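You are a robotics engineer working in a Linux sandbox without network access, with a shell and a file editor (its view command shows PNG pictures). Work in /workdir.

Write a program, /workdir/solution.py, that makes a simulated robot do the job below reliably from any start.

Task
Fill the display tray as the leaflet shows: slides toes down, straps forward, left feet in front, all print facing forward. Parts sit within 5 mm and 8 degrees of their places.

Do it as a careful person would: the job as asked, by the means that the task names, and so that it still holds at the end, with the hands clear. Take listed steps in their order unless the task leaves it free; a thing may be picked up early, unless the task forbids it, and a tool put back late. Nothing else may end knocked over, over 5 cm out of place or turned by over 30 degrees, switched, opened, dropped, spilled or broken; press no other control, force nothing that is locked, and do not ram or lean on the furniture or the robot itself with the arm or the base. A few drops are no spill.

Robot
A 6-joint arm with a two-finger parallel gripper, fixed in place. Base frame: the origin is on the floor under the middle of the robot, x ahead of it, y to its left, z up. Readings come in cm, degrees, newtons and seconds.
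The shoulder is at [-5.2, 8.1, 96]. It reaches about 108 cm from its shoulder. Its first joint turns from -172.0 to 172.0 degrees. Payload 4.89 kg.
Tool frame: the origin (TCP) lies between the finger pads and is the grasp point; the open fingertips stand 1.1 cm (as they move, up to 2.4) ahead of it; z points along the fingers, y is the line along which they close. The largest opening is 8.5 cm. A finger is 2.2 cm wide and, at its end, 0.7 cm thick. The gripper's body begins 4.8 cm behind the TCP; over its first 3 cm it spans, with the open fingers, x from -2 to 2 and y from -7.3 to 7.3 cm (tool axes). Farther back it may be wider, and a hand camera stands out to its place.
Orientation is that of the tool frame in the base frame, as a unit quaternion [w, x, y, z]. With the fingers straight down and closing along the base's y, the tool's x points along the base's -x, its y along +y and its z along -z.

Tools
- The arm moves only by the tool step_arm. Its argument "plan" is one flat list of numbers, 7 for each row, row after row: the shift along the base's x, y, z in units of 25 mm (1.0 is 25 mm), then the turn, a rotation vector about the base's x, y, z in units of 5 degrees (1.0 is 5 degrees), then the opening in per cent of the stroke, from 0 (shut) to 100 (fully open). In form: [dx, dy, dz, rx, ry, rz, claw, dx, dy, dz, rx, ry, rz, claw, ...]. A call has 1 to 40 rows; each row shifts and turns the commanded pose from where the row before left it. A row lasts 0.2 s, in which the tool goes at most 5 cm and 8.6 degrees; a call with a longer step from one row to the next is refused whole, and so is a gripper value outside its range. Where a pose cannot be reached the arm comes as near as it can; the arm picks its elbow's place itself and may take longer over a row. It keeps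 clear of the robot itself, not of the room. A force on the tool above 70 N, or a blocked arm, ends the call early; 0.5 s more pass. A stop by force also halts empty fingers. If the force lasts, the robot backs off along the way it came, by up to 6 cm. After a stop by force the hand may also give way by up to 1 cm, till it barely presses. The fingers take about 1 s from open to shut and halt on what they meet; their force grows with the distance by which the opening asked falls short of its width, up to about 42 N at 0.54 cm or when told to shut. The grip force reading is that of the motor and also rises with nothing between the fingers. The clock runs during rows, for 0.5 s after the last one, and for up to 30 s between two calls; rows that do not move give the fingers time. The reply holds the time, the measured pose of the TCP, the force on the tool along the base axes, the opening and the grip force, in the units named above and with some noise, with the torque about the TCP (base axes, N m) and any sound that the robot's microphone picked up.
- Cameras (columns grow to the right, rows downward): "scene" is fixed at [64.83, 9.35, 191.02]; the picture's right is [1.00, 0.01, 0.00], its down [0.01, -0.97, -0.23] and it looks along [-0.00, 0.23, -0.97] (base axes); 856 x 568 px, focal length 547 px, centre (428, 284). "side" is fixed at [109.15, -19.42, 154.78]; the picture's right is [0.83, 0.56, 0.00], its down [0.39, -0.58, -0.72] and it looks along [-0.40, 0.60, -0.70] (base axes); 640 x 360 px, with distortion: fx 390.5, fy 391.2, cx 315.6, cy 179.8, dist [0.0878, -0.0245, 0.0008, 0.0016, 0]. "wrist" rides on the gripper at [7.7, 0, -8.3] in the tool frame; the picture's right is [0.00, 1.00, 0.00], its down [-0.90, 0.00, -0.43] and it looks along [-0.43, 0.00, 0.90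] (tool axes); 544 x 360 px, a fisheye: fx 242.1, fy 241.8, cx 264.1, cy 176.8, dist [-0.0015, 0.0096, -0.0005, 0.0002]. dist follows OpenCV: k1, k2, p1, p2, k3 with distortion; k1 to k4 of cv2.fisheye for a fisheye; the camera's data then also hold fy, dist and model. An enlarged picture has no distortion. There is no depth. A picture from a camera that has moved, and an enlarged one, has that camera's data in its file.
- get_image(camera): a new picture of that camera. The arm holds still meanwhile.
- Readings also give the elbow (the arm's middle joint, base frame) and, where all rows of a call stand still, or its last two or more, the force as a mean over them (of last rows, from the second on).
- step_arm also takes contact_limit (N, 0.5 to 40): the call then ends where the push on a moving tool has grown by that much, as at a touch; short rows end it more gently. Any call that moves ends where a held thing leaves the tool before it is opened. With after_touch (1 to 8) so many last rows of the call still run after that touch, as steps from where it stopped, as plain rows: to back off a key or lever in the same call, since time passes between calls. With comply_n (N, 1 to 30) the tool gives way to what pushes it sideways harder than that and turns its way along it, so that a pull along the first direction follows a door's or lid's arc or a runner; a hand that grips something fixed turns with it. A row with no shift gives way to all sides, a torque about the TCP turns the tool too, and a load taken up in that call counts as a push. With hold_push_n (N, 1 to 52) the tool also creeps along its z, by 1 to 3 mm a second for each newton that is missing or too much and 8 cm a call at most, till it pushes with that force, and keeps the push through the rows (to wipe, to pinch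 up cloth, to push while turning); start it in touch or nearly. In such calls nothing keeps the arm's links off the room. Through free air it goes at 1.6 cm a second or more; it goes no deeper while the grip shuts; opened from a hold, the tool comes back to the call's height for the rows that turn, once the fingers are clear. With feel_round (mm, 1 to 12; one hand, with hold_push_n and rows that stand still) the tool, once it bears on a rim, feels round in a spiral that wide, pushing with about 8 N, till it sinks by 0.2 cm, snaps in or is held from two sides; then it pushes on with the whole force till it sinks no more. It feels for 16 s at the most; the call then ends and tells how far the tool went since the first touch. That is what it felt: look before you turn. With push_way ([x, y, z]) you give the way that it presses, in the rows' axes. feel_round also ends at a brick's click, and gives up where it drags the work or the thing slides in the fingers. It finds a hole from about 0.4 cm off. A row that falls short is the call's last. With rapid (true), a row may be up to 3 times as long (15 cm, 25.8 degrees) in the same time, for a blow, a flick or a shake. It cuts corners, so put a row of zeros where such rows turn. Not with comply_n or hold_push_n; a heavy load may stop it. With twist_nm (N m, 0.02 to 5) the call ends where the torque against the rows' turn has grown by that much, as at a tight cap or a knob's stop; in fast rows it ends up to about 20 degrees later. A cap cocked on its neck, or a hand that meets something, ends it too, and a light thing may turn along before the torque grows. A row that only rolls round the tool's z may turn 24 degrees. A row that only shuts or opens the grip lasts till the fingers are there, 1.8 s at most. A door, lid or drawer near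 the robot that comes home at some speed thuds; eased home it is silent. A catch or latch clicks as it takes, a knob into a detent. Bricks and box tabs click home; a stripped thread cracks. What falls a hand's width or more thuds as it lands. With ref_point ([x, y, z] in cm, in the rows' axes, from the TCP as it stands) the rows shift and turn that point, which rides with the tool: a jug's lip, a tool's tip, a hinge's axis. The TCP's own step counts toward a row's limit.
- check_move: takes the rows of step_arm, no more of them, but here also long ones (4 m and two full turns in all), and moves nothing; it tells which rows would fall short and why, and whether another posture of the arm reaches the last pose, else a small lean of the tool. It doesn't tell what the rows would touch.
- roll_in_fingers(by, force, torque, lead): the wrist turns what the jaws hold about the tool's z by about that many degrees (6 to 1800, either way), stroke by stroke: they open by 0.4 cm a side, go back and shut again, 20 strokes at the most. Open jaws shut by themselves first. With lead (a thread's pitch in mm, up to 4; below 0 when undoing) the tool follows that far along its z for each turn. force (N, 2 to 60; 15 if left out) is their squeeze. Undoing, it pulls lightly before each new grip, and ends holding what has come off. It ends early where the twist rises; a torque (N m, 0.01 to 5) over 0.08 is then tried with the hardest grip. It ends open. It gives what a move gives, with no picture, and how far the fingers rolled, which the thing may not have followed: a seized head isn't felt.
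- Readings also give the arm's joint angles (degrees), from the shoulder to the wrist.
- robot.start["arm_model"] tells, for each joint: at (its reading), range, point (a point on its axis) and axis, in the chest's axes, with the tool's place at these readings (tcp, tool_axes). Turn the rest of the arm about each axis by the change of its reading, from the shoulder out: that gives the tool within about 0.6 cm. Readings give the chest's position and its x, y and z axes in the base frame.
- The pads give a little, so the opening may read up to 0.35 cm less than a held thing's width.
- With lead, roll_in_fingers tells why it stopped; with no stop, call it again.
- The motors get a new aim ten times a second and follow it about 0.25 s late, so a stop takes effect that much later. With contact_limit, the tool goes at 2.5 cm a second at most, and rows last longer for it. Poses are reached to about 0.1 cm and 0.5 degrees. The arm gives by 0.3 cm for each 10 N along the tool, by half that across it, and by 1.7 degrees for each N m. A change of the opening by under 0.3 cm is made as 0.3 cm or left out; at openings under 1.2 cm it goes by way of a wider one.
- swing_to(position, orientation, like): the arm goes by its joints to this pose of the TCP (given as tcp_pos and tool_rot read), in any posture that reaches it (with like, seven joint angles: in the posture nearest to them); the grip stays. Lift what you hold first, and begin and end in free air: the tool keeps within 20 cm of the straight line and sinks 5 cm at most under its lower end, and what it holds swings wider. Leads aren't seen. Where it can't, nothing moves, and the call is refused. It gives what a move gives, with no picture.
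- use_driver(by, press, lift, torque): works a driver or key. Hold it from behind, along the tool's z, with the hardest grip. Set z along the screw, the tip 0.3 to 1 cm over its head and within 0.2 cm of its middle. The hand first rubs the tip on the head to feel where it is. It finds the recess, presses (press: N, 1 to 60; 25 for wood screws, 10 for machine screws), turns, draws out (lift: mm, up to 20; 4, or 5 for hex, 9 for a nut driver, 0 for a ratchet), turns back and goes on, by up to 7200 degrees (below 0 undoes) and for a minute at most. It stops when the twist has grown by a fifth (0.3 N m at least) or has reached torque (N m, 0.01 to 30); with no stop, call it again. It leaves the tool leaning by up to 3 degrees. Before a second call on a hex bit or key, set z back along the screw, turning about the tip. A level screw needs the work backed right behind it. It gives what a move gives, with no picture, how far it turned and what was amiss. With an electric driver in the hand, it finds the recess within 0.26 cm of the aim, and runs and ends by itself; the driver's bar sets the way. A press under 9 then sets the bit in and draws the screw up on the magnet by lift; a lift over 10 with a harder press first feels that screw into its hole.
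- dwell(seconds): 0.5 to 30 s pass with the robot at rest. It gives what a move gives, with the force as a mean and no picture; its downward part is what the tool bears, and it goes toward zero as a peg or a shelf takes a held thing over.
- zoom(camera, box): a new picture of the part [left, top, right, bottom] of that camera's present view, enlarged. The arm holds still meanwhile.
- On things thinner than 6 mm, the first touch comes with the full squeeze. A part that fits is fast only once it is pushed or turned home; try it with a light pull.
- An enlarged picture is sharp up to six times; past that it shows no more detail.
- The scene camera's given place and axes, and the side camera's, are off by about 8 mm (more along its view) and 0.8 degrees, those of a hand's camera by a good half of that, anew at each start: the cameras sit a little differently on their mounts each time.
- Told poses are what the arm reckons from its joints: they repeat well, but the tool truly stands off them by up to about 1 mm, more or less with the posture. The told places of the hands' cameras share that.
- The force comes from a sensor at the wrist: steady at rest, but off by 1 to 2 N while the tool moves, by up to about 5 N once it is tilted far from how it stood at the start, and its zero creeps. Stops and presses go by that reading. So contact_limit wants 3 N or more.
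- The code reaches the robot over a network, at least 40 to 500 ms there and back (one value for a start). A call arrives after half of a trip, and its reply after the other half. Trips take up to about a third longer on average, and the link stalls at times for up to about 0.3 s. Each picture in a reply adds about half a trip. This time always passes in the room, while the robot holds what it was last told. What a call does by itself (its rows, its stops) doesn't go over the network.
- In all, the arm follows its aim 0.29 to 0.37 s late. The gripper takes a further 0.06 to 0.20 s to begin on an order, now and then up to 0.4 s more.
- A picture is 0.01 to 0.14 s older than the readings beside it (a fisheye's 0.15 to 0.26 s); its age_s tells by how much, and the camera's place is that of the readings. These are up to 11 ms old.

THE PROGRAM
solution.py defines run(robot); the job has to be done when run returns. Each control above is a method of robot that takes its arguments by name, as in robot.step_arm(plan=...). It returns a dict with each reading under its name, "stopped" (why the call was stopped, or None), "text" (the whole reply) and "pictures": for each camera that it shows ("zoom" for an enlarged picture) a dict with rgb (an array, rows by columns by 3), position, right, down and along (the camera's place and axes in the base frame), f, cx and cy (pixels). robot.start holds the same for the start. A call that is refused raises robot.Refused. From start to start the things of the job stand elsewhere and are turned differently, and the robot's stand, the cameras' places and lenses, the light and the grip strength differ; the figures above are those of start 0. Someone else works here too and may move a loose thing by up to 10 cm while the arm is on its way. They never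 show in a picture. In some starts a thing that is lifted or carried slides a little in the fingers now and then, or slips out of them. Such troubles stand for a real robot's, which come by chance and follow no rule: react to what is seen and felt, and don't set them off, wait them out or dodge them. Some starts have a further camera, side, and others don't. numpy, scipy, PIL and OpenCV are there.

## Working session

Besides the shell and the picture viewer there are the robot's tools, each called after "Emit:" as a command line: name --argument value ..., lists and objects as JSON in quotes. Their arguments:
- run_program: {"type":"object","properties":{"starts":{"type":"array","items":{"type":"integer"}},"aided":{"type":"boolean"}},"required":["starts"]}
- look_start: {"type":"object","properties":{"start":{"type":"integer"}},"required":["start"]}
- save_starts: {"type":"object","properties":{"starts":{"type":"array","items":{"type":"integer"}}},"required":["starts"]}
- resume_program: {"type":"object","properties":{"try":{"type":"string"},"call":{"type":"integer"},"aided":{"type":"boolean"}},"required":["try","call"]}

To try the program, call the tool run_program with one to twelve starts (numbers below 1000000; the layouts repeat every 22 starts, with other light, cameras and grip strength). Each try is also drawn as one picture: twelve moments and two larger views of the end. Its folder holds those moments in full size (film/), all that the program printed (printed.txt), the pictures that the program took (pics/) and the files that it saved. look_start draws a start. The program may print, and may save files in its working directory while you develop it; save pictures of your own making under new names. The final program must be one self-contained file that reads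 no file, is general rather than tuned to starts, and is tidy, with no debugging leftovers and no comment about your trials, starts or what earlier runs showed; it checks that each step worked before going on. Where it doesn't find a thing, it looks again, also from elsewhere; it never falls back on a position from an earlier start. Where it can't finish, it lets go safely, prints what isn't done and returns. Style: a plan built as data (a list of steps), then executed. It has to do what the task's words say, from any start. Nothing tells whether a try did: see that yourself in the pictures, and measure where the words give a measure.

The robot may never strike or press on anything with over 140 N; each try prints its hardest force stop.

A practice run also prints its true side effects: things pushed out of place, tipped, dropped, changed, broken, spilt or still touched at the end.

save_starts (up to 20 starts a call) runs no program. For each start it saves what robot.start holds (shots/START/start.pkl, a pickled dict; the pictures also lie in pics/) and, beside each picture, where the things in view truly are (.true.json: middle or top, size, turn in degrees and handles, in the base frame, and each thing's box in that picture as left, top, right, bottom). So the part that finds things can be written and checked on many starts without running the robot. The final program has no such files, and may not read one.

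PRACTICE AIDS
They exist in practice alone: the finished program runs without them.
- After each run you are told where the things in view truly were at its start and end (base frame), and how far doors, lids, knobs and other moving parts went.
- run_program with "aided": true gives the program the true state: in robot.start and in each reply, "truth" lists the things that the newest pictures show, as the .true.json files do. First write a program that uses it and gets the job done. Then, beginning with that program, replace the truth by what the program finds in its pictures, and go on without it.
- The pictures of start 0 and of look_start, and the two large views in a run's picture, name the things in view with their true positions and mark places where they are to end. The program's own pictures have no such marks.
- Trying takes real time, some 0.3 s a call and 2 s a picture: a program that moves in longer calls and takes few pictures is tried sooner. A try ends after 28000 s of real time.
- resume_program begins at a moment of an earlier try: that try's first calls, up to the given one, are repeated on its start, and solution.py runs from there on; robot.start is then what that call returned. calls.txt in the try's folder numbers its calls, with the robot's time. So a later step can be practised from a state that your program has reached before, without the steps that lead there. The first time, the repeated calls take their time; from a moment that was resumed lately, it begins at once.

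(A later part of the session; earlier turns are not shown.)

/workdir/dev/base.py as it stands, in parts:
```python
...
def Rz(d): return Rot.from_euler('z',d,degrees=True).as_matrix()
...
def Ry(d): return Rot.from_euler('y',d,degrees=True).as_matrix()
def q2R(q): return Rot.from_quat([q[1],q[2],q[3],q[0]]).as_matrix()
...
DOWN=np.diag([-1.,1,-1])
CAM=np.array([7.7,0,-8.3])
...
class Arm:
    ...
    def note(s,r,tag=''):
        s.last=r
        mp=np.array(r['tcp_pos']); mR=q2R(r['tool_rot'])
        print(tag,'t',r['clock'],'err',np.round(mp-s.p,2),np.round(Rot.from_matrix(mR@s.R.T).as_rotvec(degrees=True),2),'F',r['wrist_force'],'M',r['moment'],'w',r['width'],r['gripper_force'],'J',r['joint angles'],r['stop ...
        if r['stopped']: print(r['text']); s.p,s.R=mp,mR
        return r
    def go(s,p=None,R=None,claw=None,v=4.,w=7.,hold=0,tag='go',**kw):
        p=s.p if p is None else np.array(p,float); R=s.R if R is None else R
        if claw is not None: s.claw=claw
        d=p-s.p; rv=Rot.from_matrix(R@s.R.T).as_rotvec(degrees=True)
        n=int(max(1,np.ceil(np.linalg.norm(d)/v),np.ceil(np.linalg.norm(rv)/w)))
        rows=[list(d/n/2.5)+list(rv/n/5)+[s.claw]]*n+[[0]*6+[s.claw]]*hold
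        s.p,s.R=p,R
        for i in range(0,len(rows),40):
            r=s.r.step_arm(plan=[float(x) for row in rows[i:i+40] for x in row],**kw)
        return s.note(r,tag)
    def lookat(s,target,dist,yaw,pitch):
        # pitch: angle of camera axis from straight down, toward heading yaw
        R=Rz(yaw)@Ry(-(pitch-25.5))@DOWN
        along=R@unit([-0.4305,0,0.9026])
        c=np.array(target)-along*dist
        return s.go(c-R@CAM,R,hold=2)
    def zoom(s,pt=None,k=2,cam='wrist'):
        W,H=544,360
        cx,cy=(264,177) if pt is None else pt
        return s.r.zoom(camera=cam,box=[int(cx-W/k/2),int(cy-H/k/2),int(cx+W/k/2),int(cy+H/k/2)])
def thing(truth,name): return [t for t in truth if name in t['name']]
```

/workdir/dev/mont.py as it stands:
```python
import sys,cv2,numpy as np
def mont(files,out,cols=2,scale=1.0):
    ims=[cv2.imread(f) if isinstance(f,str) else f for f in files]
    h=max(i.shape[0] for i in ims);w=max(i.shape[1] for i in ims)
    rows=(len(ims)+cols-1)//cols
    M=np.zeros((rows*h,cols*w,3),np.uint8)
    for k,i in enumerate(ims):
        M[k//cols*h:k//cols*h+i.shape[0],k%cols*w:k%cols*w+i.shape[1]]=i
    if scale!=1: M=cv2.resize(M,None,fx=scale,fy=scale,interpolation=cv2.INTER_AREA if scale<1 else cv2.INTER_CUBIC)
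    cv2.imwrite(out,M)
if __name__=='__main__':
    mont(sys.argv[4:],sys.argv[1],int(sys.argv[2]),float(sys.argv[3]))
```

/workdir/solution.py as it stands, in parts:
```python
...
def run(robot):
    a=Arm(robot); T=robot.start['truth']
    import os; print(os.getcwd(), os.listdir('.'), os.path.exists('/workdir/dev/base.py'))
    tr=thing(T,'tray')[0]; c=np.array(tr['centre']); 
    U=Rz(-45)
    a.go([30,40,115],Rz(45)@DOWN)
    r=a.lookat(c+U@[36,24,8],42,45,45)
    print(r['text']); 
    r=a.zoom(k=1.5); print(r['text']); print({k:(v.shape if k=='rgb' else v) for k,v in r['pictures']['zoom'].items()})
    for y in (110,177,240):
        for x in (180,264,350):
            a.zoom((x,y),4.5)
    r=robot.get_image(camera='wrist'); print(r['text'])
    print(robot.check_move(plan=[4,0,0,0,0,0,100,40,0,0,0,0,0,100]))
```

View /workdir/v/a.png

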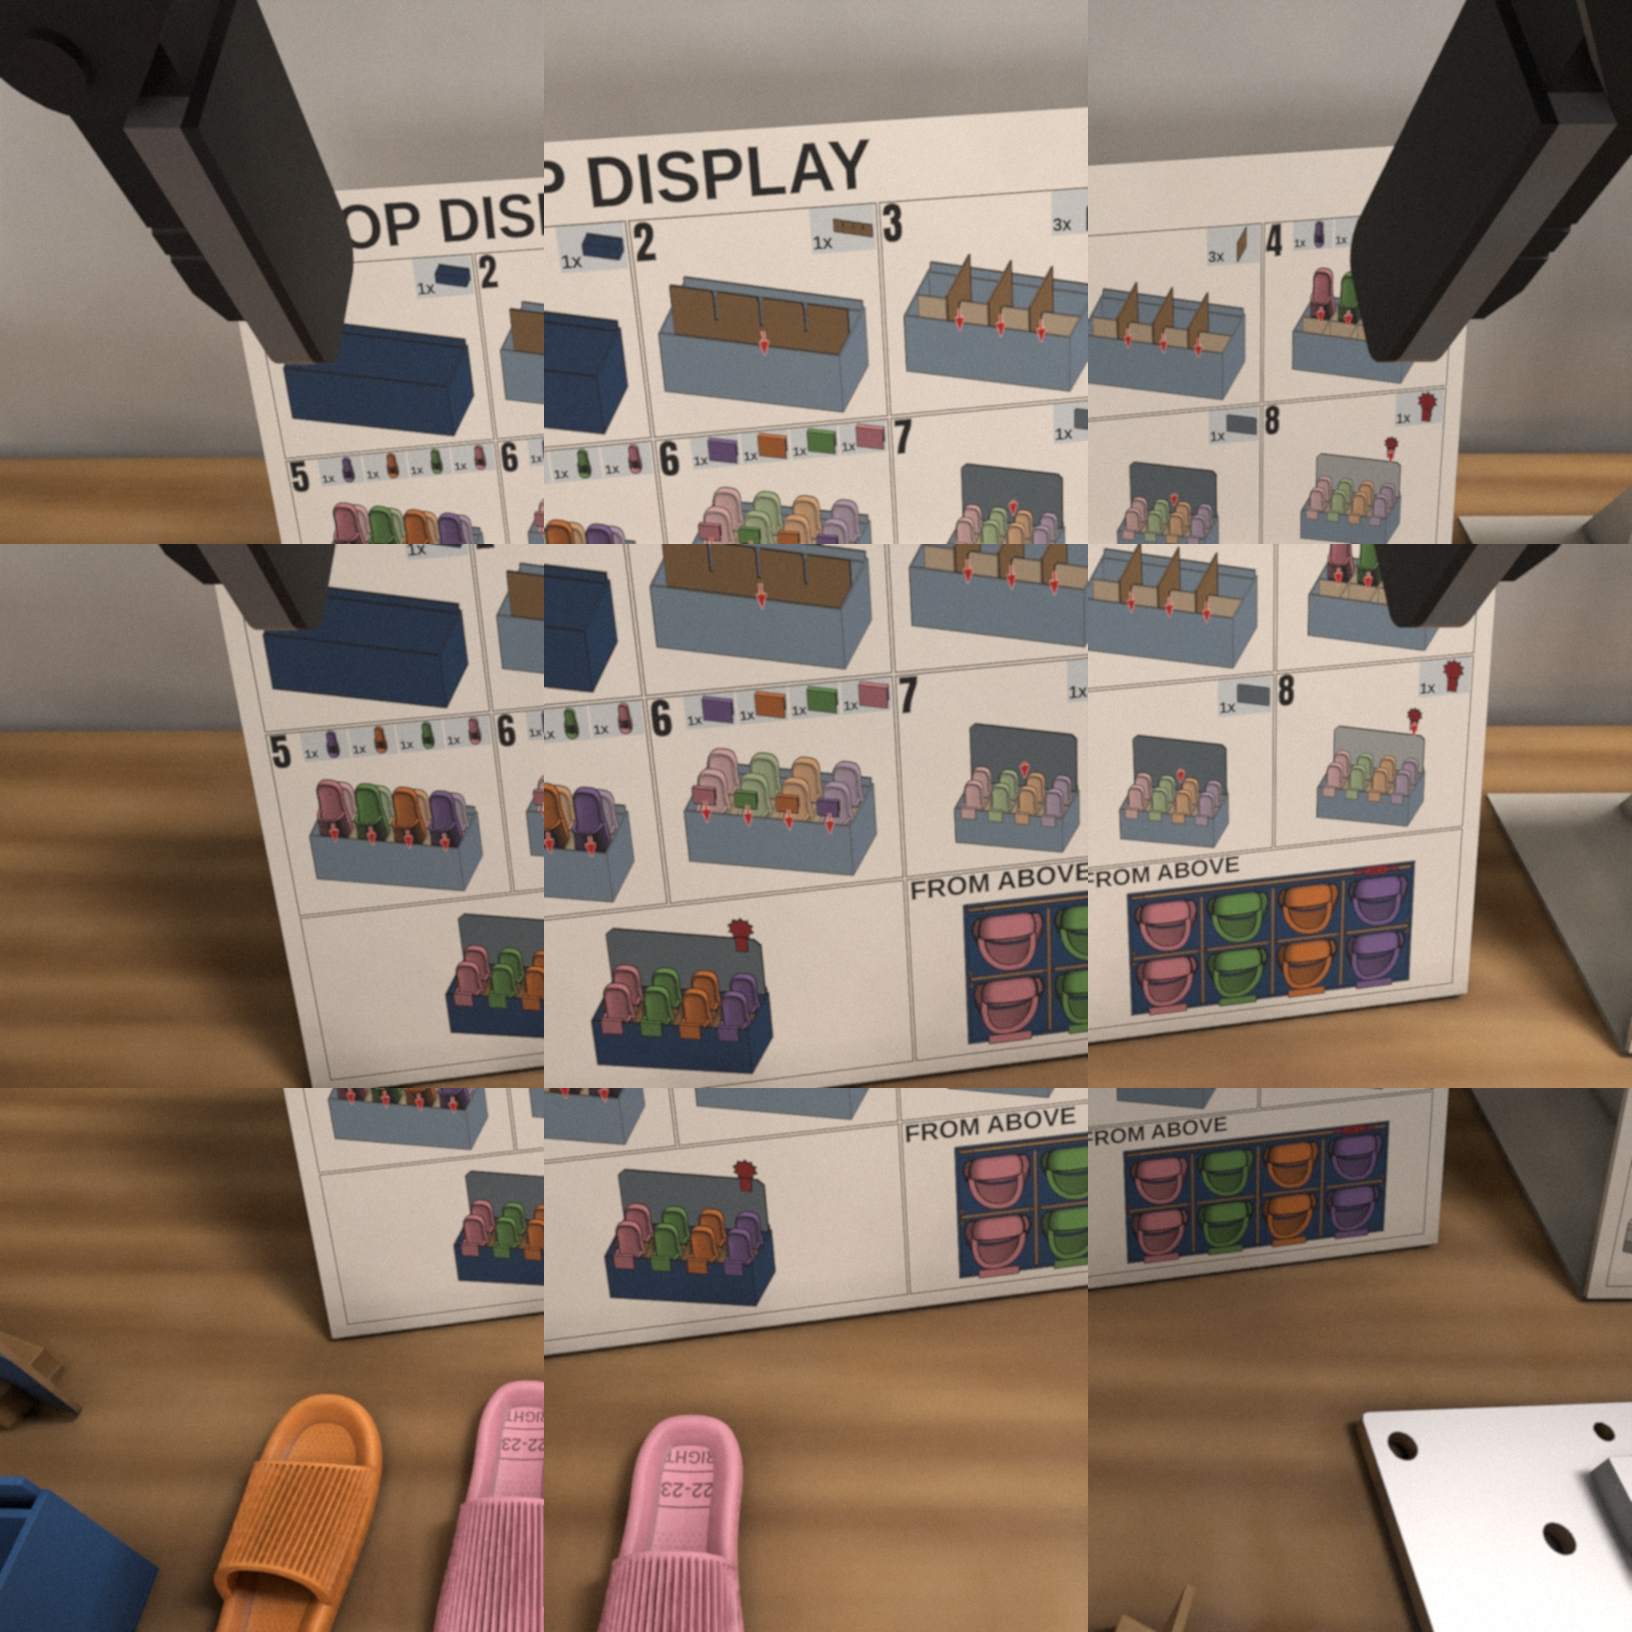

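View /workdir/runs/003_start5/pics/015_wrist.png

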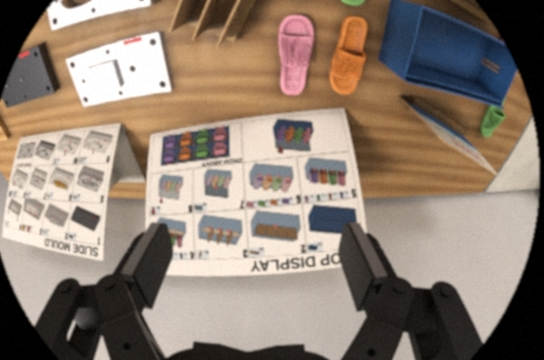

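```bash
cd /workdir; cat >> dev/base.py <<'EOF'
def proj(cam,P):
    P=np.atleast_2d(np.array(P,float))-np.array(cam['position'])
    x=P@np.array(cam['right']);y=P@np.array(cam['down']);z=P@np.array(cam['along'])
    f=cam['f'];fy=cam.get('fy',f)
    if cam.get('model')=='fisheye':
        r=np.hypot(x,y);th=np.arctan2(r,z);k=cam['dist']
        td=th*(1+k[0]*th**2+k[1]*th**4+k[2]*th**6+k[3]*th**8)
        return np.c_[f*td*x/r+cam['cx'],fy*td*y/r+cam['cy']]
    return np.c_[f*x/z+cam['cx'],fy*y/z+cam['cy']]
def wcam(a):
    c=dict(a.r.start['pictures']['wrist']); R0=q2R(a.r.start['tool_rot']);p0=np.array(a.r.start['tcp_pos'])
    R=q2R(a.last['tool_rot']);p=np.array(a.last['tcp_pos'])
    c['position']=p+R@R0.T@(c['position']-p0)
    for k in('right','down','along'): c[k]=R@R0.T@c[k]
    return c
def zoomat(a,P,k=6):
    u,v=proj(wcam(a),P)[0]; h=272/k
    return a.r.zoom(camera='wrist',box=[float(u-h),float(v-h),float(u+h),float(v+h)])
def look(a,target,dist,yaw,pitch,off=15):
    R=Rz(yaw)@Ry(-(pitch+off-25.5))@DOWN
    d=Rz(yaw)@Ry(-pitch)@np.array([0,0,-1.])
    return a.go(np.array(target)-d*dist-R@CAM,R,hold=2)
EOF
cat > dev/e1.py <<'EOF'
def run(robot):
    a=Arm(robot); T=robot.start['truth']
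    tr=thing(T,'tray')[0]; c=np.array(tr['centre']); 
    U=Rz(-45); V=Rz(tr['yaw'])
    a.go([30,40,115],Rz(45)@DOWN)
    r=a.lookat(c+U@[38,25,0],27,45,50)
    print(a.zoom(k=2.5)['text'])
    print(zoomat(a,c+U@[44,25,0],3.5)['text'])
    zoomat(a,c+U@[28,25,0],4)
    a.go([50,40,115],Rz(45)@DOWN)
    # tray top
    for x in (-12,0,12):
        P=c+V@[x,0,5.7]
        look(a,P,25,tr['yaw']+90,0); zoomat(a,P,3); 
    P=c+V@[13,0,0]; look(a,P,30,tr['yaw']+10,45); zoomat(a,P,4)
    a.go([50,50,115],Rz(45)@DOWN)
    # header
    P=c+V@[0,10,5]; look(a,P,40,tr['yaw']+90,55); zoomat(a,P,2.5)
    a.go([30,30,115],Rz(45)@DOWN)
    k=np.array(thing(T,'pink size')[0]['centre'])
    P=k+U@[8,0,0]; look(a,P,22,45,0); zoomat(a,P,4)
    look(a,P,24,45,55); zoomat(a,P,4)
    P=k+U@[0,6,2];zoomat(a,P,2)
    a.go([30,30,115],Rz(45)@DOWN)
    sd=thing(T,'short')[2]; P=np.array(sd['centre'])
    a.go([50,10,115],Rz(45)@DOWN)
    look(a,P,30,sd['yaw']+90,50); zoomat(a,P,4)
    P=np.array(thing(T,'short')[1]['centre']); look(a,P,30,sd['yaw'],0); zoomat(a,P,3)
    look(a,P,30,sd['yaw'],50); zoomat(a,P,3)
EOF
cat dev/base.py dev/e1.py > solution.py
```

```text
(no output)
```

Emit:
run_program --starts '[5]' --aided true

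```text
start 5: the program ran to its end; ended at 62 s after 31 calls; force stops 0; side effects: none; picture: runs/004_start5/film.png
truly, at the start (base frame, cm): display tray middle [47.7, 54.5, 79.6], turned -47.0 degrees; long divider middle [39.9, 46.5, 79.2], turned -51.0 degrees; short divider middle [74.1, 25.0, 79.2], turned 18.0 degrees; short divider middle [75.2, 21.7, 79.2], turned 18.0 degrees; short divider middle [76.3, 18.4, 79.2], turned 18.0 degrees; pink left-foot toddler slide middle [26.1, 60.7, 76.4], turned -44.0 degrees; pink right-foot toddler slide middle [73.4, 37.7, 76.4], turned 134.0 degrees; pink size clip middle [35.5, 41.6, 77.1], turned -44.0 degrees; green left-foot toddler slide middle [54.4, 31.8, 76.4], turned -49.0 degrees; green right-foot toddler slide middle [38.6, 80.9, 76.4], turned -36.0 degrees; green size clip middle [27.6, 49.3, 77.1], turned -44.0 degrees; orange left-foot toddler slide middle [17.6, 78.5, 76.4], turned 139.0 degrees; orange right-foot toddler slide middle [65.9, 44.0, 76.4], turned -48.0 degrees; orange size clip middle [39.4, 37.8, 77.1], turned -44.0 degrees; purple left-foot toddler slide middle [60.8, 25.2, 76.4], turned 140.0 degrees; purple right-foot toddler slide middle [18.6, 64.5, 76.4], turned -47.0 degrees
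truly, at the end (base frame, cm): display tray middle [47.7, 54.5, 79.6], turned -47.0 degrees; long divider middle [39.9, 46.5, 79.2], turned -51.0 degrees; short divider middle [74.1, 25.0, 79.2], turned 18.0 degrees; short divider middle [75.2, 21.7, 79.2], turned 18.0 degrees; short divider middle [76.3, 18.4, 79.2], turned 18.0 degrees; pink left-foot toddler slide middle [26.1, 60.7, 76.4], turned -44.0 degrees; pink right-foot toddler slide middle [73.4, 37.7, 76.4], turned 134.0 degrees; pink size clip middle [35.5, 41.6, 77.1], turned -44.0 degrees; green left-foot toddler slide middle [54.4, 31.8, 76.4], turned -49.0 degrees; green right-foot toddler slide middle [38.6, 80.9, 76.4], turned -36.0 degrees; green size clip middle [27.6, 49.3, 77.1], turned -44.0 degrees; orange left-foot toddler slide middle [17.6, 78.5, 76.4], turned 139.0 degrees; orange right-foot toddler slide middle [65.9, 44.0, 76.4], turned -48.0 degrees; orange size clip middle [39.4, 37.8, 77.1], turned -44.0 degrees; purple left-foot toddler slide middle [60.8, 25.2, 76.4], turned 140.0 degrees; purple right-foot toddler slide middle [18.6, 64.5, 76.4], turned -47.0 degrees
] w 8.51 0.0 J [13.4, 47.3, 0.0, 63.3, 131.6, 77.5, -29.3] None []
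2.26 times; it has an f, cx and cy of its own
3.03 times; it has an f, cx and cy of its own
go t 12.2 err [0.09 0.06 0.05] [ 0.19 -0.17 -0.33] F [0.6, -0.1, 0.4] M [0.02, 0.08, 0.01] w 8.51 0.1 J [29.2, 11.9, 0.0, 75.8, 87.9, 89.9, -15.5] None []
go t 15.2 err [0.07 0.07 0.09] [-0.16 -0.08 -0.11] F [1.1, -0.4, 0.6] M [0.05, 0.13, -0.02] w 8.51 0.0 J [50.3, 48.0, 0.0, 39.0, 76.6, 88.8, 7.3] None []
go t 17.7 err [0.1  0.05 0.12] [-0.16 -0.08 -0.11] F [0.7, 0.2, 0.4] M [-0.03, 0.09, -0.02] w 8.51 0.0 J [41.6, 42.9, 0.0, 48.1, 80.5, 90.4, -1.3] None []
go t 20.1 err [0.11 0.03 0.11] [-0.16 -0.08 -0.11] F [1.6, 0.0, 1.1] M [-0.01, 0.22, -0.04] w 8.51 0.0 J [32.7, 41.3, 0.0, 50.9, 81.9, 92.0, -10.0] None []
go t 24.6 err [0.16 0.08 0.19] [ 0.32 -0.22 -0.02] F [1.1, 0.0, 0.4] M [-0.03, 0.13, 0.0] w 8.51 0.0 J [50.5, 27.9, 0.0, 85.4, 115.3, 124.5, 87.0] None []
go t 28.7 err [ 0.1  -0.03  0.21] [0.11 0.04 0.03] F [1.5, -0.1, 0.3] M [0.0, 0.19, -0.03] w 8.51 0.1 J [36.9, 22.6, 0.0, 61.3, 83.9, 89.8, -8.1] None []
go t 31.4 err [0.11 0.02 0.14] [ 0.1  -0.05 -0.12] F [-0.4, 1.8, 1.4] M [-0.21, 0.04, -0.14] w 8.51 0.0 J [40.1, -2.0, 0.0, 124.6, 167.2, 88.1, -2.0] None []
go t 34.4 err [0.14 0.03 0.15] [ 0.34 -0.23 -0.23] F [-0.1, 0.6, 0.1] M [-0.09, 0.01, 0.01] w 8.51 0.1 J [30.8, -18.1, 0.0, 103.9, 86.2, 89.8, -14.0] None []
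go t 37.3 err [0.11 0.06 0.12] [-0.03  0.05 -0.12] F [1.3, -0.5, 0.3] M [0.07, 0.19, -0.03] w 8.51 0.0 J [32.8, 22.0, 0.0, 98.9, 110.6, 92.2, -11.9] None []
go t 40.8 err [0.29 0.28 0.18] [-0.56  0.85 -0.12] F [-0.1, 1.3, 1.2] M [-0.17, 0.05, -0.09] w 8.51 0.1 J [14.6, 0.8, 0.0, 159.0, 199.0, 69.5, -22.8] None []
go t 45.0 err [0.32 0.28 0.08] [-0.35  0.85 -0.33] F [0.9, 0.3, 0.7] M [-0.05, 0.12, 0.01] w 8.51 0.1 J [31.0, -16.8, 0.0, 102.8, 85.1, 89.9, -13.7] None []
go t 48.4 err [0.24 0.28 0.16] [-0.52  0.65 -0.23] F [1.4, 0.1, 0.1] M [-0.01, 0.18, -0.01] w 8.51 0.2 J [-3.7, -7.3, 0.0, 95.4, 87.4, 90.6, -48.5] None []
go t 52.0 err [0.23 0.34 0.07] [-0.65 -0.18  0.04] F [1.0, 1.7, 1.8] M [-0.27, 0.05, 0.11] w 8.51 0.0 J [-14.7, 45.1, 0.0, 53.8, 75.4, 58.2, -129.5] None []
go t 57.7 err [0.37 0.28 0.21] [-0.36  0.94 -0.19] F [0.7, -0.3, 0.9] M [0.03, 0.08, -0.03] w 8.51 0.0 J [8.4, 53.1, 0.0, 31.0, 72.8, 92.0, -9.2] None []
go t 61.1 err [0.34 0.21 0.16] [-0.37  0.88  0.02] F [0.6, 1.8, 0.9] M [-0.21, 0.13, -0.11] w 8.51 0.0 J [0.3, 11.3, 0.0, 123.6, 172.2, 79.1, -14.0] None []
```

```bash
cd /workdir; cat > dev/zm.py <<'EOF'
import sys,glob; sys.path.insert(0,'/workdir/dev')
from mont import *
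run=glob.glob(f'/workdir/runs/{int(sys.argv[1]):03d}_*')[0]
fs=sorted(glob.glob(run+'/pics/*_zoom.png'))
a,b=int(sys.argv[2]),int(sys.argv[3]); cols=int(sys.argv[4]) if len(sys.argv)>4 else 3; sc=float(sys.argv[5]) if len(sys.argv)>5 else 1
ims=[]
for f in fs[a:b]:
    im=np.ascontiguousarray(cv2.imread(f)[::-1,::-1]); cv2.putText(im,f.split('/')[-1][:3],(5,20),0,0.7,(0,255,255),2); ims.append(im)
mont(ims,'/workdir/v/a.png',cols,sc); print(len(fs))
EOF
python3 dev/zm.py 4 0 9; cp v/a.png v/b.png; python3 dev/zm.py 4 8 14
```

```text
14
14
```

View /workdir/v/b.png

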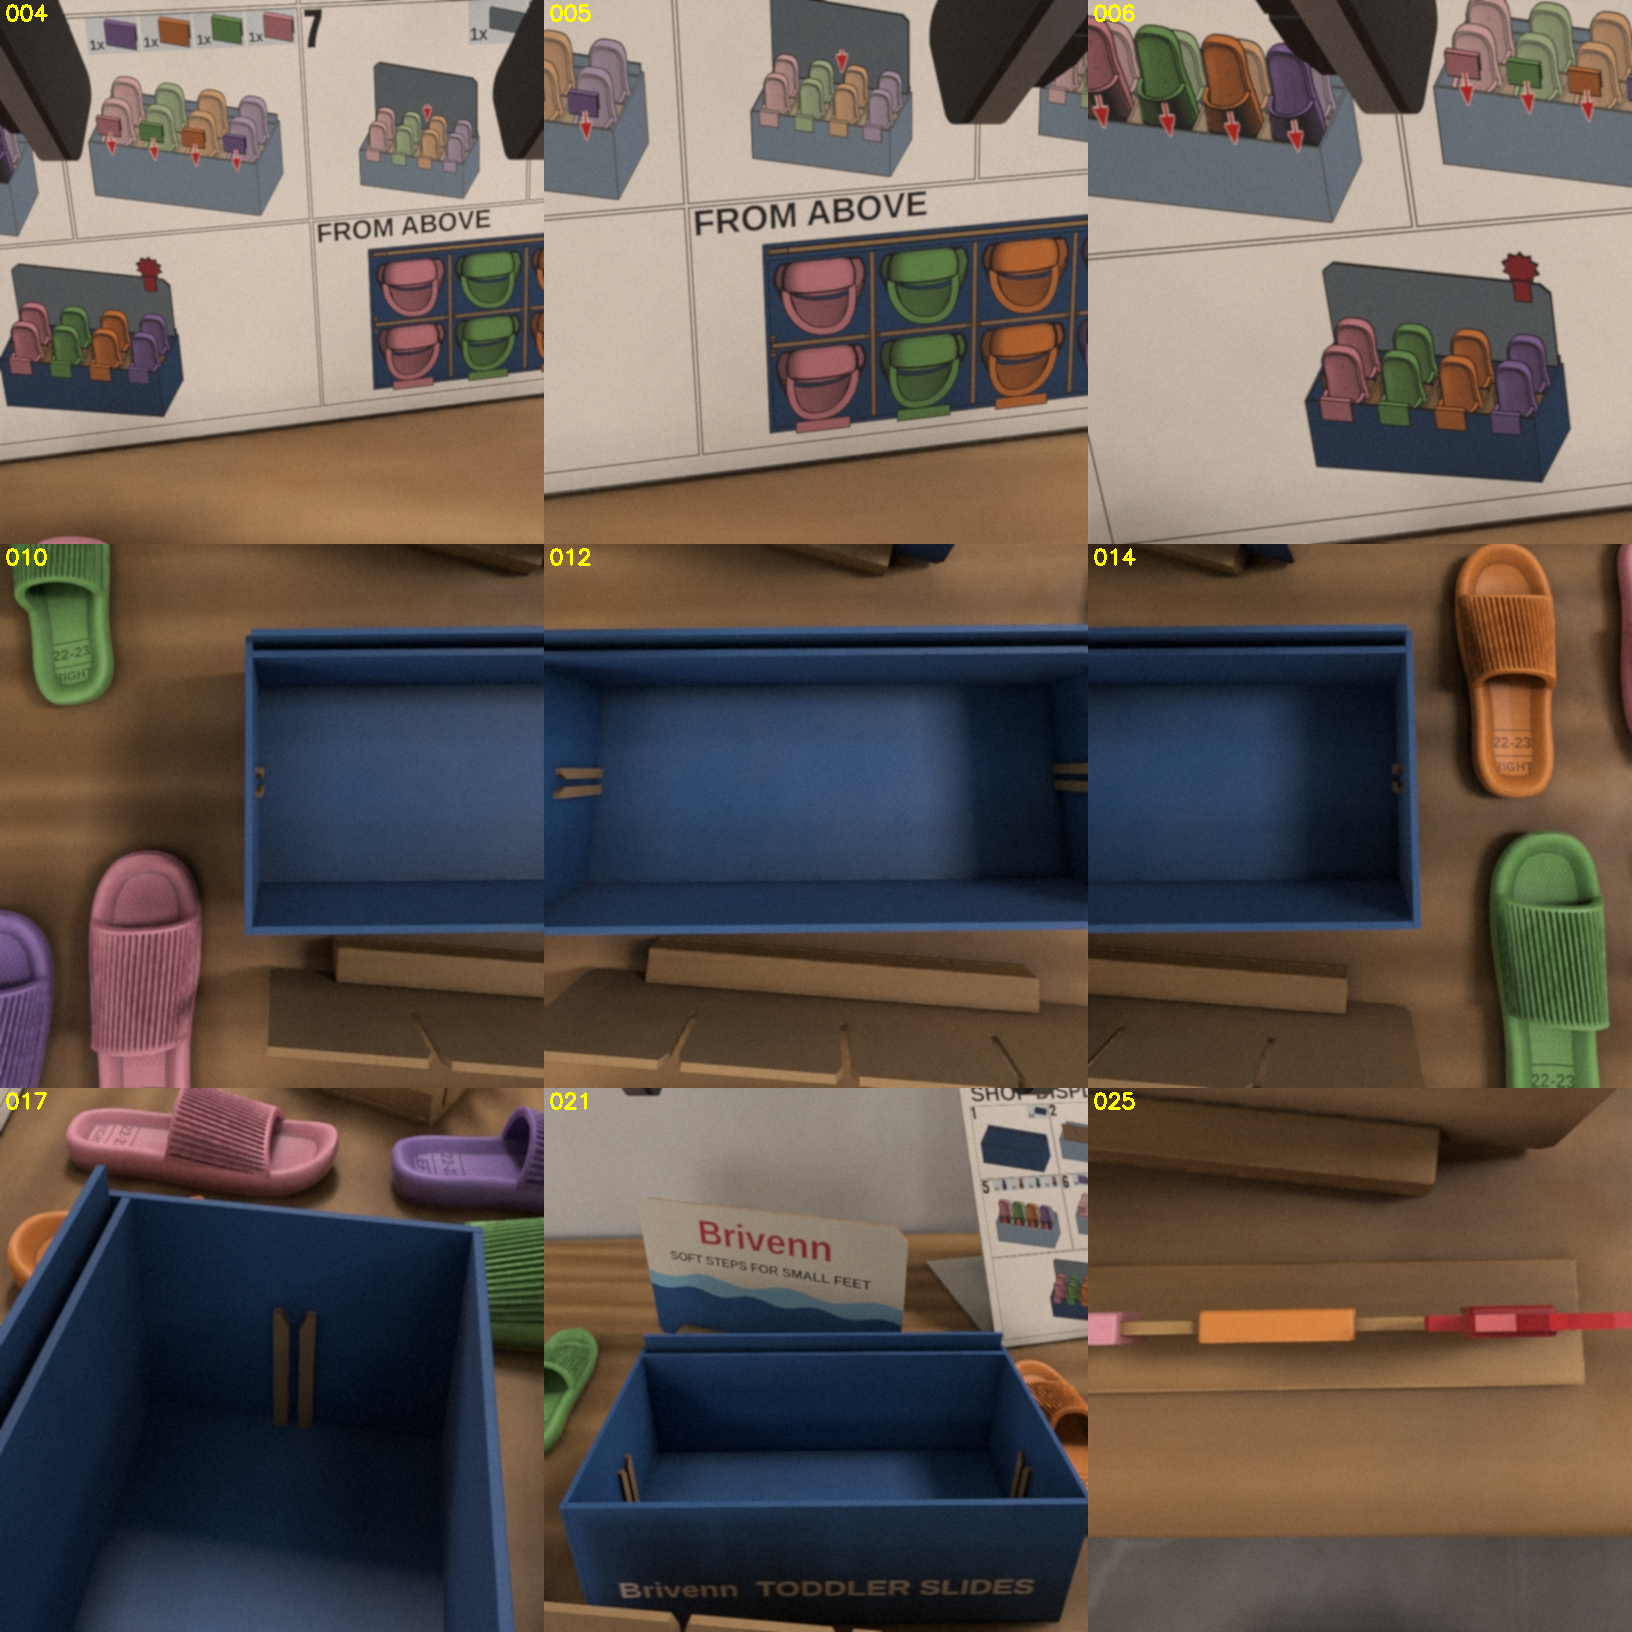

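View /workdir/v/a.png

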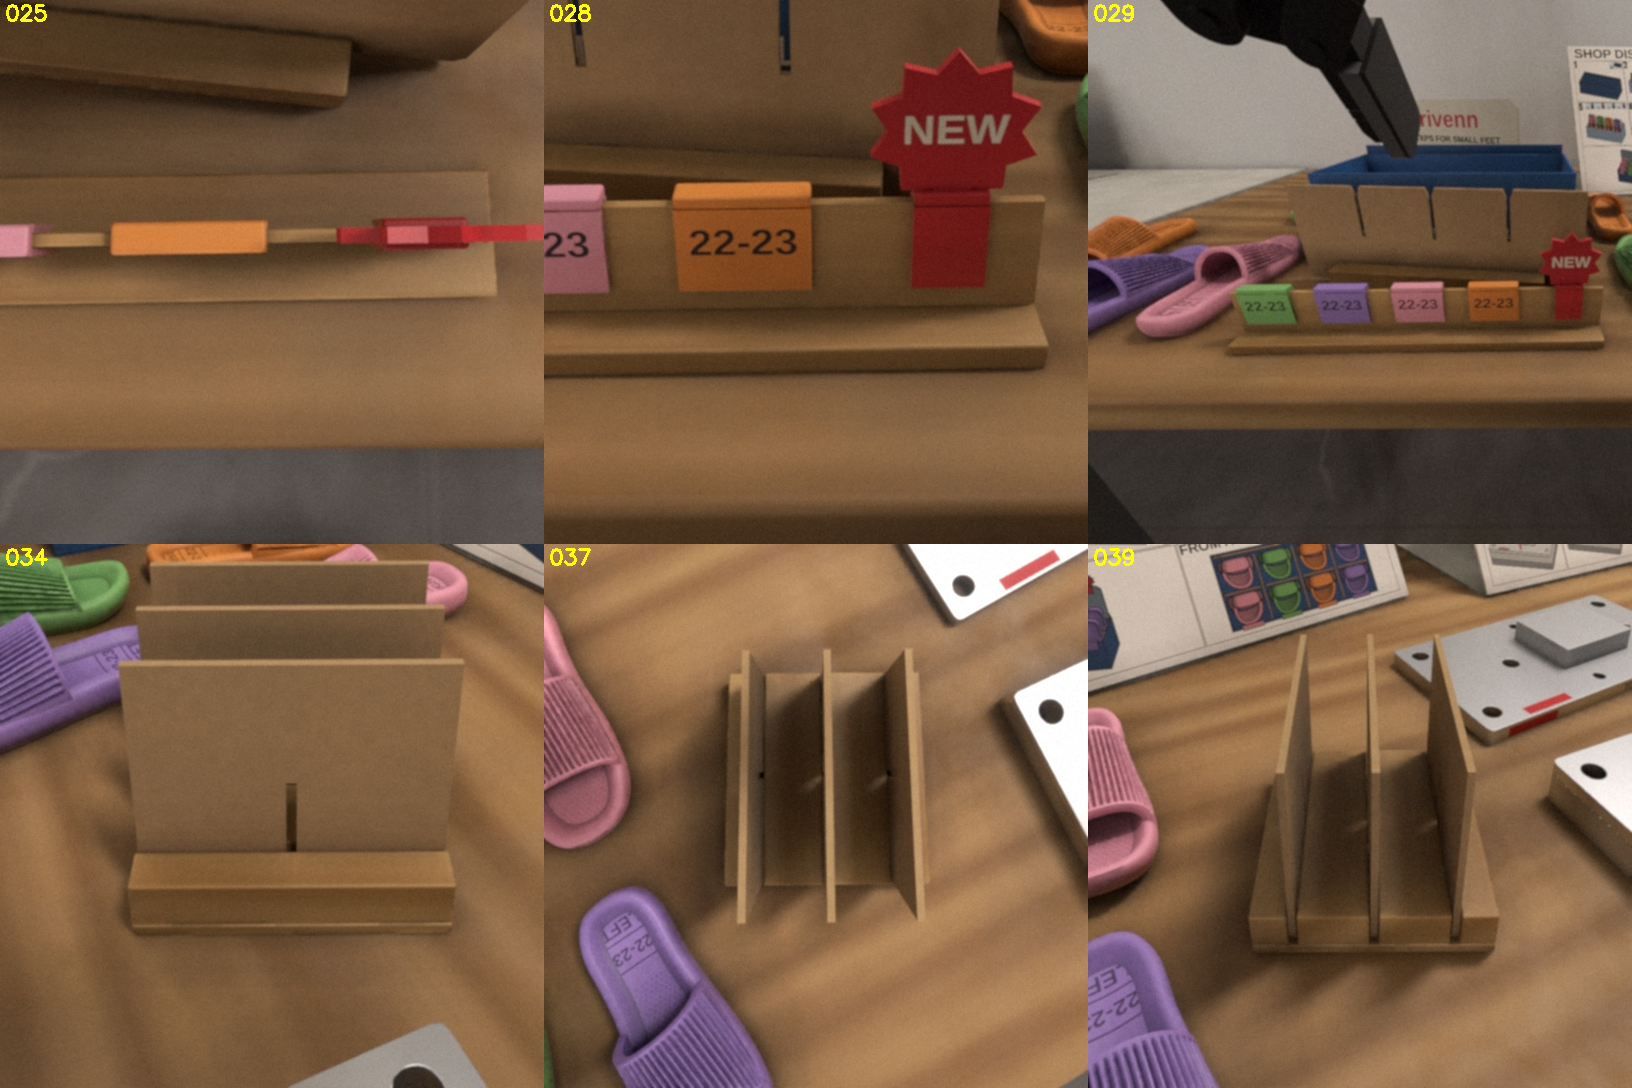

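```bash
cd /workdir; for i in 004 005 006 028 029; do cat runs/004_start5/pics/${i}_zoom.json; echo; done; python3 - <<'EOF'
import pickle,numpy as np
for s in range(20):
    d=pickle.load(open(f'shots/{s}/start.pkl','rb'))
    import sys; sys.path.insert(0,'dev')
    from base import *
    w=d['pictures']['wrist'];R=q2R(d['tool_rot'])
    m=d['arm_model']
    print(s,np.round(R.T@(w['position']-d['tcp_pos']),2),np.round(R.T@w['along'],3),w['f'],w['cx'],w['cy'],w['rgb'].shape,w.get('model'),d['pictures']['scene']['rgb'].shape,d['pictures']['scene'].get('model'),m['point'][0],np.round(np.linalg.norm(np.array(m['tcp'])-m['point'][-1]),2), np.round(np.array(m['tcp'])+d['chest position']-d['tcp_pos'],2))
print(d['chest axes'],d.keys())
EOF
```

```text
{"position": [77.66, 30.56, 96.97], "right": [-0.7073, 0.7069, 0.0023], "down": [0.4569, 0.4546, 0.7645], "along": [0.5394, 0.5418, -0.6446], "f": 547.4, "cx": 273.6, "cy": 271.4, "age_s": 0.223}
{"position": [77.66, 30.56, 96.98], "right": [-0.7073, 0.7069, 0.0024], "down": [0.4569, 0.4546, 0.7645], "along": [0.5394, 0.5419, -0.6445], "f": 734.7, "cx": 456.9, "cy": 268.5, "age_s": 0.222}
{"position": [77.66, 30.56, 96.98], "right": [-0.7073, 0.7069, 0.0024], "down": [0.457, 0.4546, 0.7645], "along": [0.5393, 0.5418, -0.6446], "f": 787.7, "cx": -62.9, "cy": 269.7, "age_s": 0.208}
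{"position": [27.5, 22.24, 91.17], "right": [-0.7059, 0.7083, 0.0047], "down": [0.2567, 0.2496, 0.9337], "along": [0.6601, 0.6603, -0.3581], "f": 844.2, "cx": 269.6, "cy": 529.0, "age_s": 0.213}
{"position": [27.51, 22.24, 91.16], "right": [-0.7059, 0.7083, 0.0048], "down": [0.257, 0.2497, 0.9336], "along": [0.6601, 0.6603, -0.3583], "f": 306.9, "cx": 110.9, "cy": 323.2, "age_s": 0.235}
0 [ 7.56  0.08 -8.27] [-0.43  -0.     0.903] 242.1 264.1 176.8 (360, 544, 3) fisheye (568, 856, 3) None [6.0, 0.0, 0.0] 14.21 [0.01 0.   0.01]
1 [ 7.75  0.08 -8.24] [-0.43  -0.002  0.903] 242.1 264.1 176.8 (360, 544, 3) fisheye (568, 856, 3) None [6.0, 0.0, 0.0] 14.21 [ 0.01  0.   -0.01]
2 [ 7.68 -0.13 -8.21] [-0.431 -0.001  0.902] 242.1 264.1 176.8 (360, 544, 3) fisheye (568, 856, 3) None [6.0, 0.0, 0.0] 14.21 [-0.01  0.01  0.01]
3 [ 7.57  0.01 -8.28] [-0.431  0.001  0.902] 242.1 264.1 176.8 (360, 544, 3) fisheye (568, 856, 3) None [6.0, 0.0, 0.0] 14.21 [-0.01  0.01  0.02]
4 [ 7.79 -0.01 -8.24] [-0.43   0.002  0.903] 242.1 264.1 176.8 (360, 544, 3) fisheye (568, 856, 3) None [6.0, 0.0, 0.0] 14.2 [ 0.02 -0.06  0.02]
5 [ 7.72 -0.08 -8.27] [-0.43  -0.     0.903] 242.1 264.1 176.8 (360, 544, 3) fisheye (568, 856, 3) None [6.0, 0.0, 0.0] 14.2 [ 0.02 -0.04 -0.01]
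6 [ 7.66  0.13 -8.24] [-0.429 -0.     0.903] 242.1 264.1 176.8 (360, 544, 3) fisheye (568, 856, 3) None [6.0, 0.0, 0.0] 14.2 [-0.01 -0.   -0.02]
7 [ 7.55 -0.01 -8.23] [-0.43   0.001  0.903] 242.1 264.1 176.8 (360, 544, 3) fisheye (568, 856, 3) None [6.0, 0.0, 0.0] 14.21 [ 0.    0.02 -0.01]
8 [ 7.56  0.06 -8.26] [-0.429  0.002  0.903] 242.1 264.1 176.8 (360, 544, 3) fisheye (568, 856, 3) None [6.0, 0.0, 0.0] 14.21 [-0.02  0.02 -0.  ]
9 [ 7.56 -0.1  -8.  ] [-0.432 -0.002  0.902] 242.1 264.1 176.8 (360, 544, 3) fisheye (568, 856, 3) None [6.0, 0.0, 0.0] 14.2 [ 0.01 -0.05  0.01]
10 [ 7.82 -0.03 -8.23] [-0.431 -0.001  0.902] 242.1 264.1 176.8 (360, 544, 3) fisheye (568, 856, 3) None [6.0, 0.0, 0.0] 14.21 [-0.01  0.01 -0.03]
11 [ 7.67  0.12 -8.24] [-0.43  -0.     0.903] 242.1 264.1 176.8 (360, 544, 3) fisheye (568, 856, 3) None [6.0, 0.0, 0.0] 14.21 [ 0.02 -0.01 -0.02]
12 [ 7.69  0.09 -8.25] [-0.432  0.002  0.902] 242.1 264.1 176.8 (360, 544, 3) fisheye (568, 856, 3) None [6.0, 0.0, 0.0] 14.21 [-0.02 -0.04 -0.01]
13 [ 7.68  0.09 -8.24] [-0.43  -0.     0.903] 242.1 264.1 176.8 (360, 544, 3) fisheye (568, 856, 3) None [6.0, 0.0, 0.0] 14.2 [-0.   -0.01  0.01]
14 [ 7.77  0.05 -8.22] [-0.429  0.     0.903] 242.1 264.1 176.8 (360, 544, 3) fisheye (568, 856, 3) None [6.0, 0.0, 0.0] 14.2 [-0.01 -0.02 -0.01]
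15 [ 7.74  0.08 -8.25] [-0.428  0.     0.904] 242.1 264.1 176.8 (360, 544, 3) fisheye (568, 856, 3) None [6.0, 0.0, 0.0] 14.2 [0.   0.02 0.  ]
16 [ 7.61  0.07 -8.25] [-0.43   0.001  0.903] 242.1 264.1 176.8 (360, 544, 3) fisheye (568, 856, 3) None [6.0, 0.0, 0.0] 14.21 [-0.    0.   -0.01]
17 [ 7.6   0.08 -8.23] [-0.429  0.002  0.903] 242.1 264.1 176.8 (360, 544, 3) fisheye (568, 856, 3) None [6.0, 0.0, 0.0] 14.2 [ 0.02 -0.01 -0.02]
18 [ 7.58 -0.08 -8.23] [-0.431  0.     0.902] 242.1 264.1 176.8 (360, 544, 3) fisheye (568, 856, 3) None [6.0, 0.0, 0.0] 14.2 [0.   0.   0.01]
19 [ 7.57 -0.01 -8.26] [-0.431 -0.     0.902] 242.1 264.1 176.8 (360, 544, 3) fisheye (568, 856, 3) None [6.0, 0.0, 0.0] 14.2 [ 0.02  0.   -0.  ]
[[1.0, 0.0, 0.0], [0.0, 1.0, 0.0], [0.0, 0.0, 1.0]] dict_keys(['stopped', 'text', 'clock', 'tcp_pos', 'tool_rot', 'wrist_force', 'moment', 'width', 'gripper_force', 'joint angles', 'elbow', 'chest position', 'chest axes', 'pictures', 'arm_model'])
```

```bash
cd /workdir; python3 - <<'EOF'
import re
s=open('dev/base.py').read()
s=s.replace("d=p-s.p; rv=Rot.from_matrix(R@s.R.T).as_rotvec(degrees=True)","d=p-np.array(s.last['tcp_pos']); rv=Rot.from_matrix(R@q2R(s.last['tool_rot']).T).as_rotvec(degrees=True)")
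s=s.replace("    return a.r.zoom(camera='wrist',box=[float(u-h),float(v-h),float(u+h),float(v+h)])","    r=a.r.zoom(camera='wrist',box=[float(u-h),float(v-h),float(u+h),float(v+h)]); r['arm']=a.last; SHOTS.append(r); pickle.dump(SHOTS,open('shots.pkl','wb')); return r")
s+="SHOTS=[]\n"
open('dev/base.py','w').write(s)
EOF
cat > dev/e1.py <<'EOF'
def run(robot):
    a=Arm(robot); T=robot.start['truth']
    tr=thing(T,'tray')[0]; c=np.array(tr['centre']); 
    U=Rz(-45); V=Rz(tr['yaw']); Y=tr['yaw']+90
    a.go([30,40,115],Rz(45)@DOWN,hold=3)
    for i in range(4): a.note(robot.step_arm(plan=[0,0,0,0,0,0,100]),'zero')
    for i in range(4): a.note(robot.step_arm(plan=[0.02,0,0,0,0,0.02,100]),'small')
    P=c+[0,0,5]
    for yaw,pitch,d in [(0,0,30),(-90,0,30),(90,0,30),(0,25,30),(0,50,30),(-70,30,30),(70,30,30)]:
        look(a,P,d,Y+yaw,pitch,10); r=zoomat(a,P,1.9)
        w=r['pictures']['zoom']; R=q2R(a.last['tool_rot']); print(list(r),np.round(R.T@(w['position']-a.last['tcp_pos']),2),np.round(R.T@w['along'],4),w['f'])
    a.go([30,40,115],Rz(45)@DOWN,hold=3)
    for cl in (100,50,0):
        a.go(claw=cl,hold=4); zoomat(a,a.p+a.R@[0,0,0],2.5 if cl else 5)
    a.go(claw=100)
    ld=thing(T,'long')[0]; P=np.array(ld['centre'])
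    for yaw,pitch,d in [(0,0,30),(0,60,30),(0,35,30)]:
        look(a,P,d,ld['yaw']+90+yaw,pitch,10); r=zoomat(a,P,1.9)
    a.go([30,40,115],Rz(45)@DOWN)
    k=np.array(thing(T,'green size')[0]['centre'])
    look(a,k,20,-44,50); zoomat(a,k,6); zoomat(a,k+U@[20,0,3],6)
    a.go([30,40,115],Rz(45)@DOWN)
    sl=thing(T,'purple right')[0]; P=np.array(sl['centre']); Y=sl['yaw']+90
    for yaw,pitch,d in [(0,0,25),(0,30,25),(0,55,25),(-45,45,25),(-90,55,25),(-90,25,25),(-135,40,25)]:
        look(a,P,d,Y+yaw,pitch,10); r=zoomat(a,P,2.8)
    a.go([30,40,115],Rz(45)@DOWN)
    for yaw,pitch,d in [(45,40,25),(90,35,25),(135,30,25)]:
        look(a,P,d,Y+yaw,pitch,10); r=zoomat(a,P,2.8)
EOF
cat dev/base.py dev/e1.py > solution.py
```

```text
(no output)
```

Emit:
run_program --starts '[5]' --aided true

```text
start 5: the program crashed; ended at 16 s after 11 calls; force stops 0; side effects: none; picture: runs/005_start5/film.png
truly, at the start (base frame, cm): display tray middle [47.7, 54.5, 79.6], turned -47.0 degrees; long divider middle [39.9, 46.5, 79.2], turned -51.0 degrees; short divider middle [74.1, 25.0, 79.2], turned 18.0 degrees; short divider middle [75.2, 21.7, 79.2], turned 18.0 degrees; short divider middle [76.3, 18.4, 79.2], turned 18.0 degrees; pink left-foot toddler slide middle [26.1, 60.7, 76.4], turned -44.0 degrees; pink right-foot toddler slide middle [73.4, 37.7, 76.4], turned 134.0 degrees; pink size clip middle [35.5, 41.6, 77.1], turned -44.0 degrees; green left-foot toddler slide middle [54.4, 31.8, 76.4], turned -49.0 degrees; green right-foot toddler slide middle [38.6, 80.9, 76.4], turned -36.0 degrees; green size clip middle [27.6, 49.3, 77.1], turned -44.0 degrees; orange left-foot toddler slide middle [17.6, 78.5, 76.4], turned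 139.0 degrees; orange right-foot toddler slide middle [65.9, 44.0, 76.4], turned -48.0 degrees; orange size clip middle [39.4, 37.8, 77.1], turned -44.0 degrees; purple left-foot toddler slide middle [60.8, 25.2, 76.4], turned 140.0 degrees; purple right-foot toddler slide middle [18.6, 64.5, 76.4], turned -47.0 degrees
truly, at the end (base frame, cm): display tray middle [47.7, 54.5, 79.6], turned -47.0 degrees; long divider middle [39.9, 46.5, 79.2], turned -51.0 degrees; short divider middle [74.1, 25.0, 79.2], turned 18.0 degrees; short divider middle [75.2, 21.7, 79.2], turned 18.0 degrees; short divider middle [76.3, 18.4, 79.2], turned 18.0 degrees; pink left-foot toddler slide middle [26.1, 60.7, 76.4], turned -44.0 degrees; pink right-foot toddler slide middle [73.4, 37.7, 76.4], turned 134.0 degrees; pink size clip middle [35.5, 41.6, 77.1], turned -44.0 degrees; green left-foot toddler slide middle [54.4, 31.8, 76.4], turned -49.0 degrees; green right-foot toddler slide middle [38.6, 80.9, 76.4], turned -36.0 degrees; green size clip middle [27.6, 49.3, 77.1], turned -44.0 degrees; orange left-foot toddler slide middle [17.6, 78.5, 76.4], turned 139.0 degrees; orange right-foot toddler slide middle [65.9, 44.0, 76.4], turned -48.0 degrees; orange size clip middle [39.4, 37.8, 77.1], turned -44.0 degrees; purple left-foot toddler slide middle [60.8, 25.2, 76.4], turned 140.0 degrees; purple right-foot toddler slide middle [18.6, 64.5, 76.4], turned -47.0 degrees
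go t 3.6 err [-0.02 -0.03 -0.01] [ 0.17  0.19 -0.08] F [1.0, -0.2, 0.3] M [0.04, 0.13, -0.01] w 8.51 0.1 J [42.2, -6.1, 0.0, 94.7, 88.6, 89.8, -2.7] None []
zero t 4.8 err [-0.01 -0.04 -0.01] [ 0.17  0.19 -0.08] F [1.2, -0.6, 0.1] M [0.09, 0.15, -0.01] w 8.51 0.0 J [42.2, -6.1, 0.0, 94.8, 88.6, 89.8, -2.7] None []
zero t 5.9 err [-0.01 -0.04 -0.01] [ 0.17  0.19 -0.08] F [1.0, -0.5, 0.3] M [0.08, 0.11, -0.01] w 8.51 0.1 J [42.2, -6.1, 0.0, 94.7, 88.6, 89.8, -2.7] None []
zero t 7.1 err [-0.01 -0.04 -0.01] [ 0.17  0.19 -0.08] F [0.8, -0.4, -0.1] M [0.06, 0.09, -0.01] w 8.51 0.2 J [42.2, -6.1, 0.0, 94.7, 88.6, 89.8, -2.7] None []
zero t 8.2 err [-0.01 -0.04 -0.01] [ 0.17  0.19 -0.08] F [0.7, -0.7, 0.2] M [0.1, 0.08, -0.01] w 8.51 0.0 J [42.2, -6.1, 0.0, 94.7, 88.6, 89.8, -2.7] None []
small t 9.4 err [ 0.09  0.06 -0.02] [ 0.17  0.19 -0.08] F [0.8, 0.5, 0.1] M [-0.07, 0.11, -0.01] w 8.51 0.1 J [42.2, -6.0, 0.0, 94.6, 88.6, 89.8, -2.7] None []
small t 10.5 err [ 0.09  0.05 -0.01] [ 0.17  0.19 -0.08] F [0.5, 0.4, 0.1] M [-0.05, 0.07, -0.01] w 8.51 0.0 J [42.2, -6.0, 0.0, 94.6, 88.6, 89.8, -2.7] None []
small t 11.6 err [ 0.24  0.   -0.01] [ 0.17  0.19 -0.08] F [0.3, -0.1, 0.1] M [0.0, 0.03, 0.01] w 8.51 0.1 J [42.0, -5.9, 0.0, 94.6, 88.6, 89.8, -2.9] None []
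small t 12.8 err [ 0.23 -0.01 -0.01] [0.06 0.15 0.39] F [0.5, -0.1, 0.1] M [-0.01, 0.06, -0.01] w 8.51 0.1 J [42.1, -5.9, 0.0, 94.6, 88.6, 89.8, -3.4] None []
go t 15.7 err [ 0.02 -0.01 -0.07] [-0.28 -0.18 -0.23] F [0.9, -0.2, 0.3] M [0.02, 0.13, -0.03] w 8.51 0.1 J [41.6, 45.9, 0.0, 37.0, 67.4, 90.6, -1.1] None []
Traceback (most recent call last):
  File "solution.py", line 74, in run
    look(a,P,d,Y+yaw,pitch,10); r=zoomat(a,P,1.9)
                                  ~~~~~~^^^^^^^^^
  File "solution.py", line 59, in zoomat
    r=a.r.zoom(camera='wrist',box=[float(u-h),float(v-h),float(u+h),float(v+h)]); r['arm']=a.last; SHOTS.append(r); pickle.dump(SHOTS,open('shots.pkl','wb')); return r
Refused: -7.951631493545648 is not a number from 0 to 360
```

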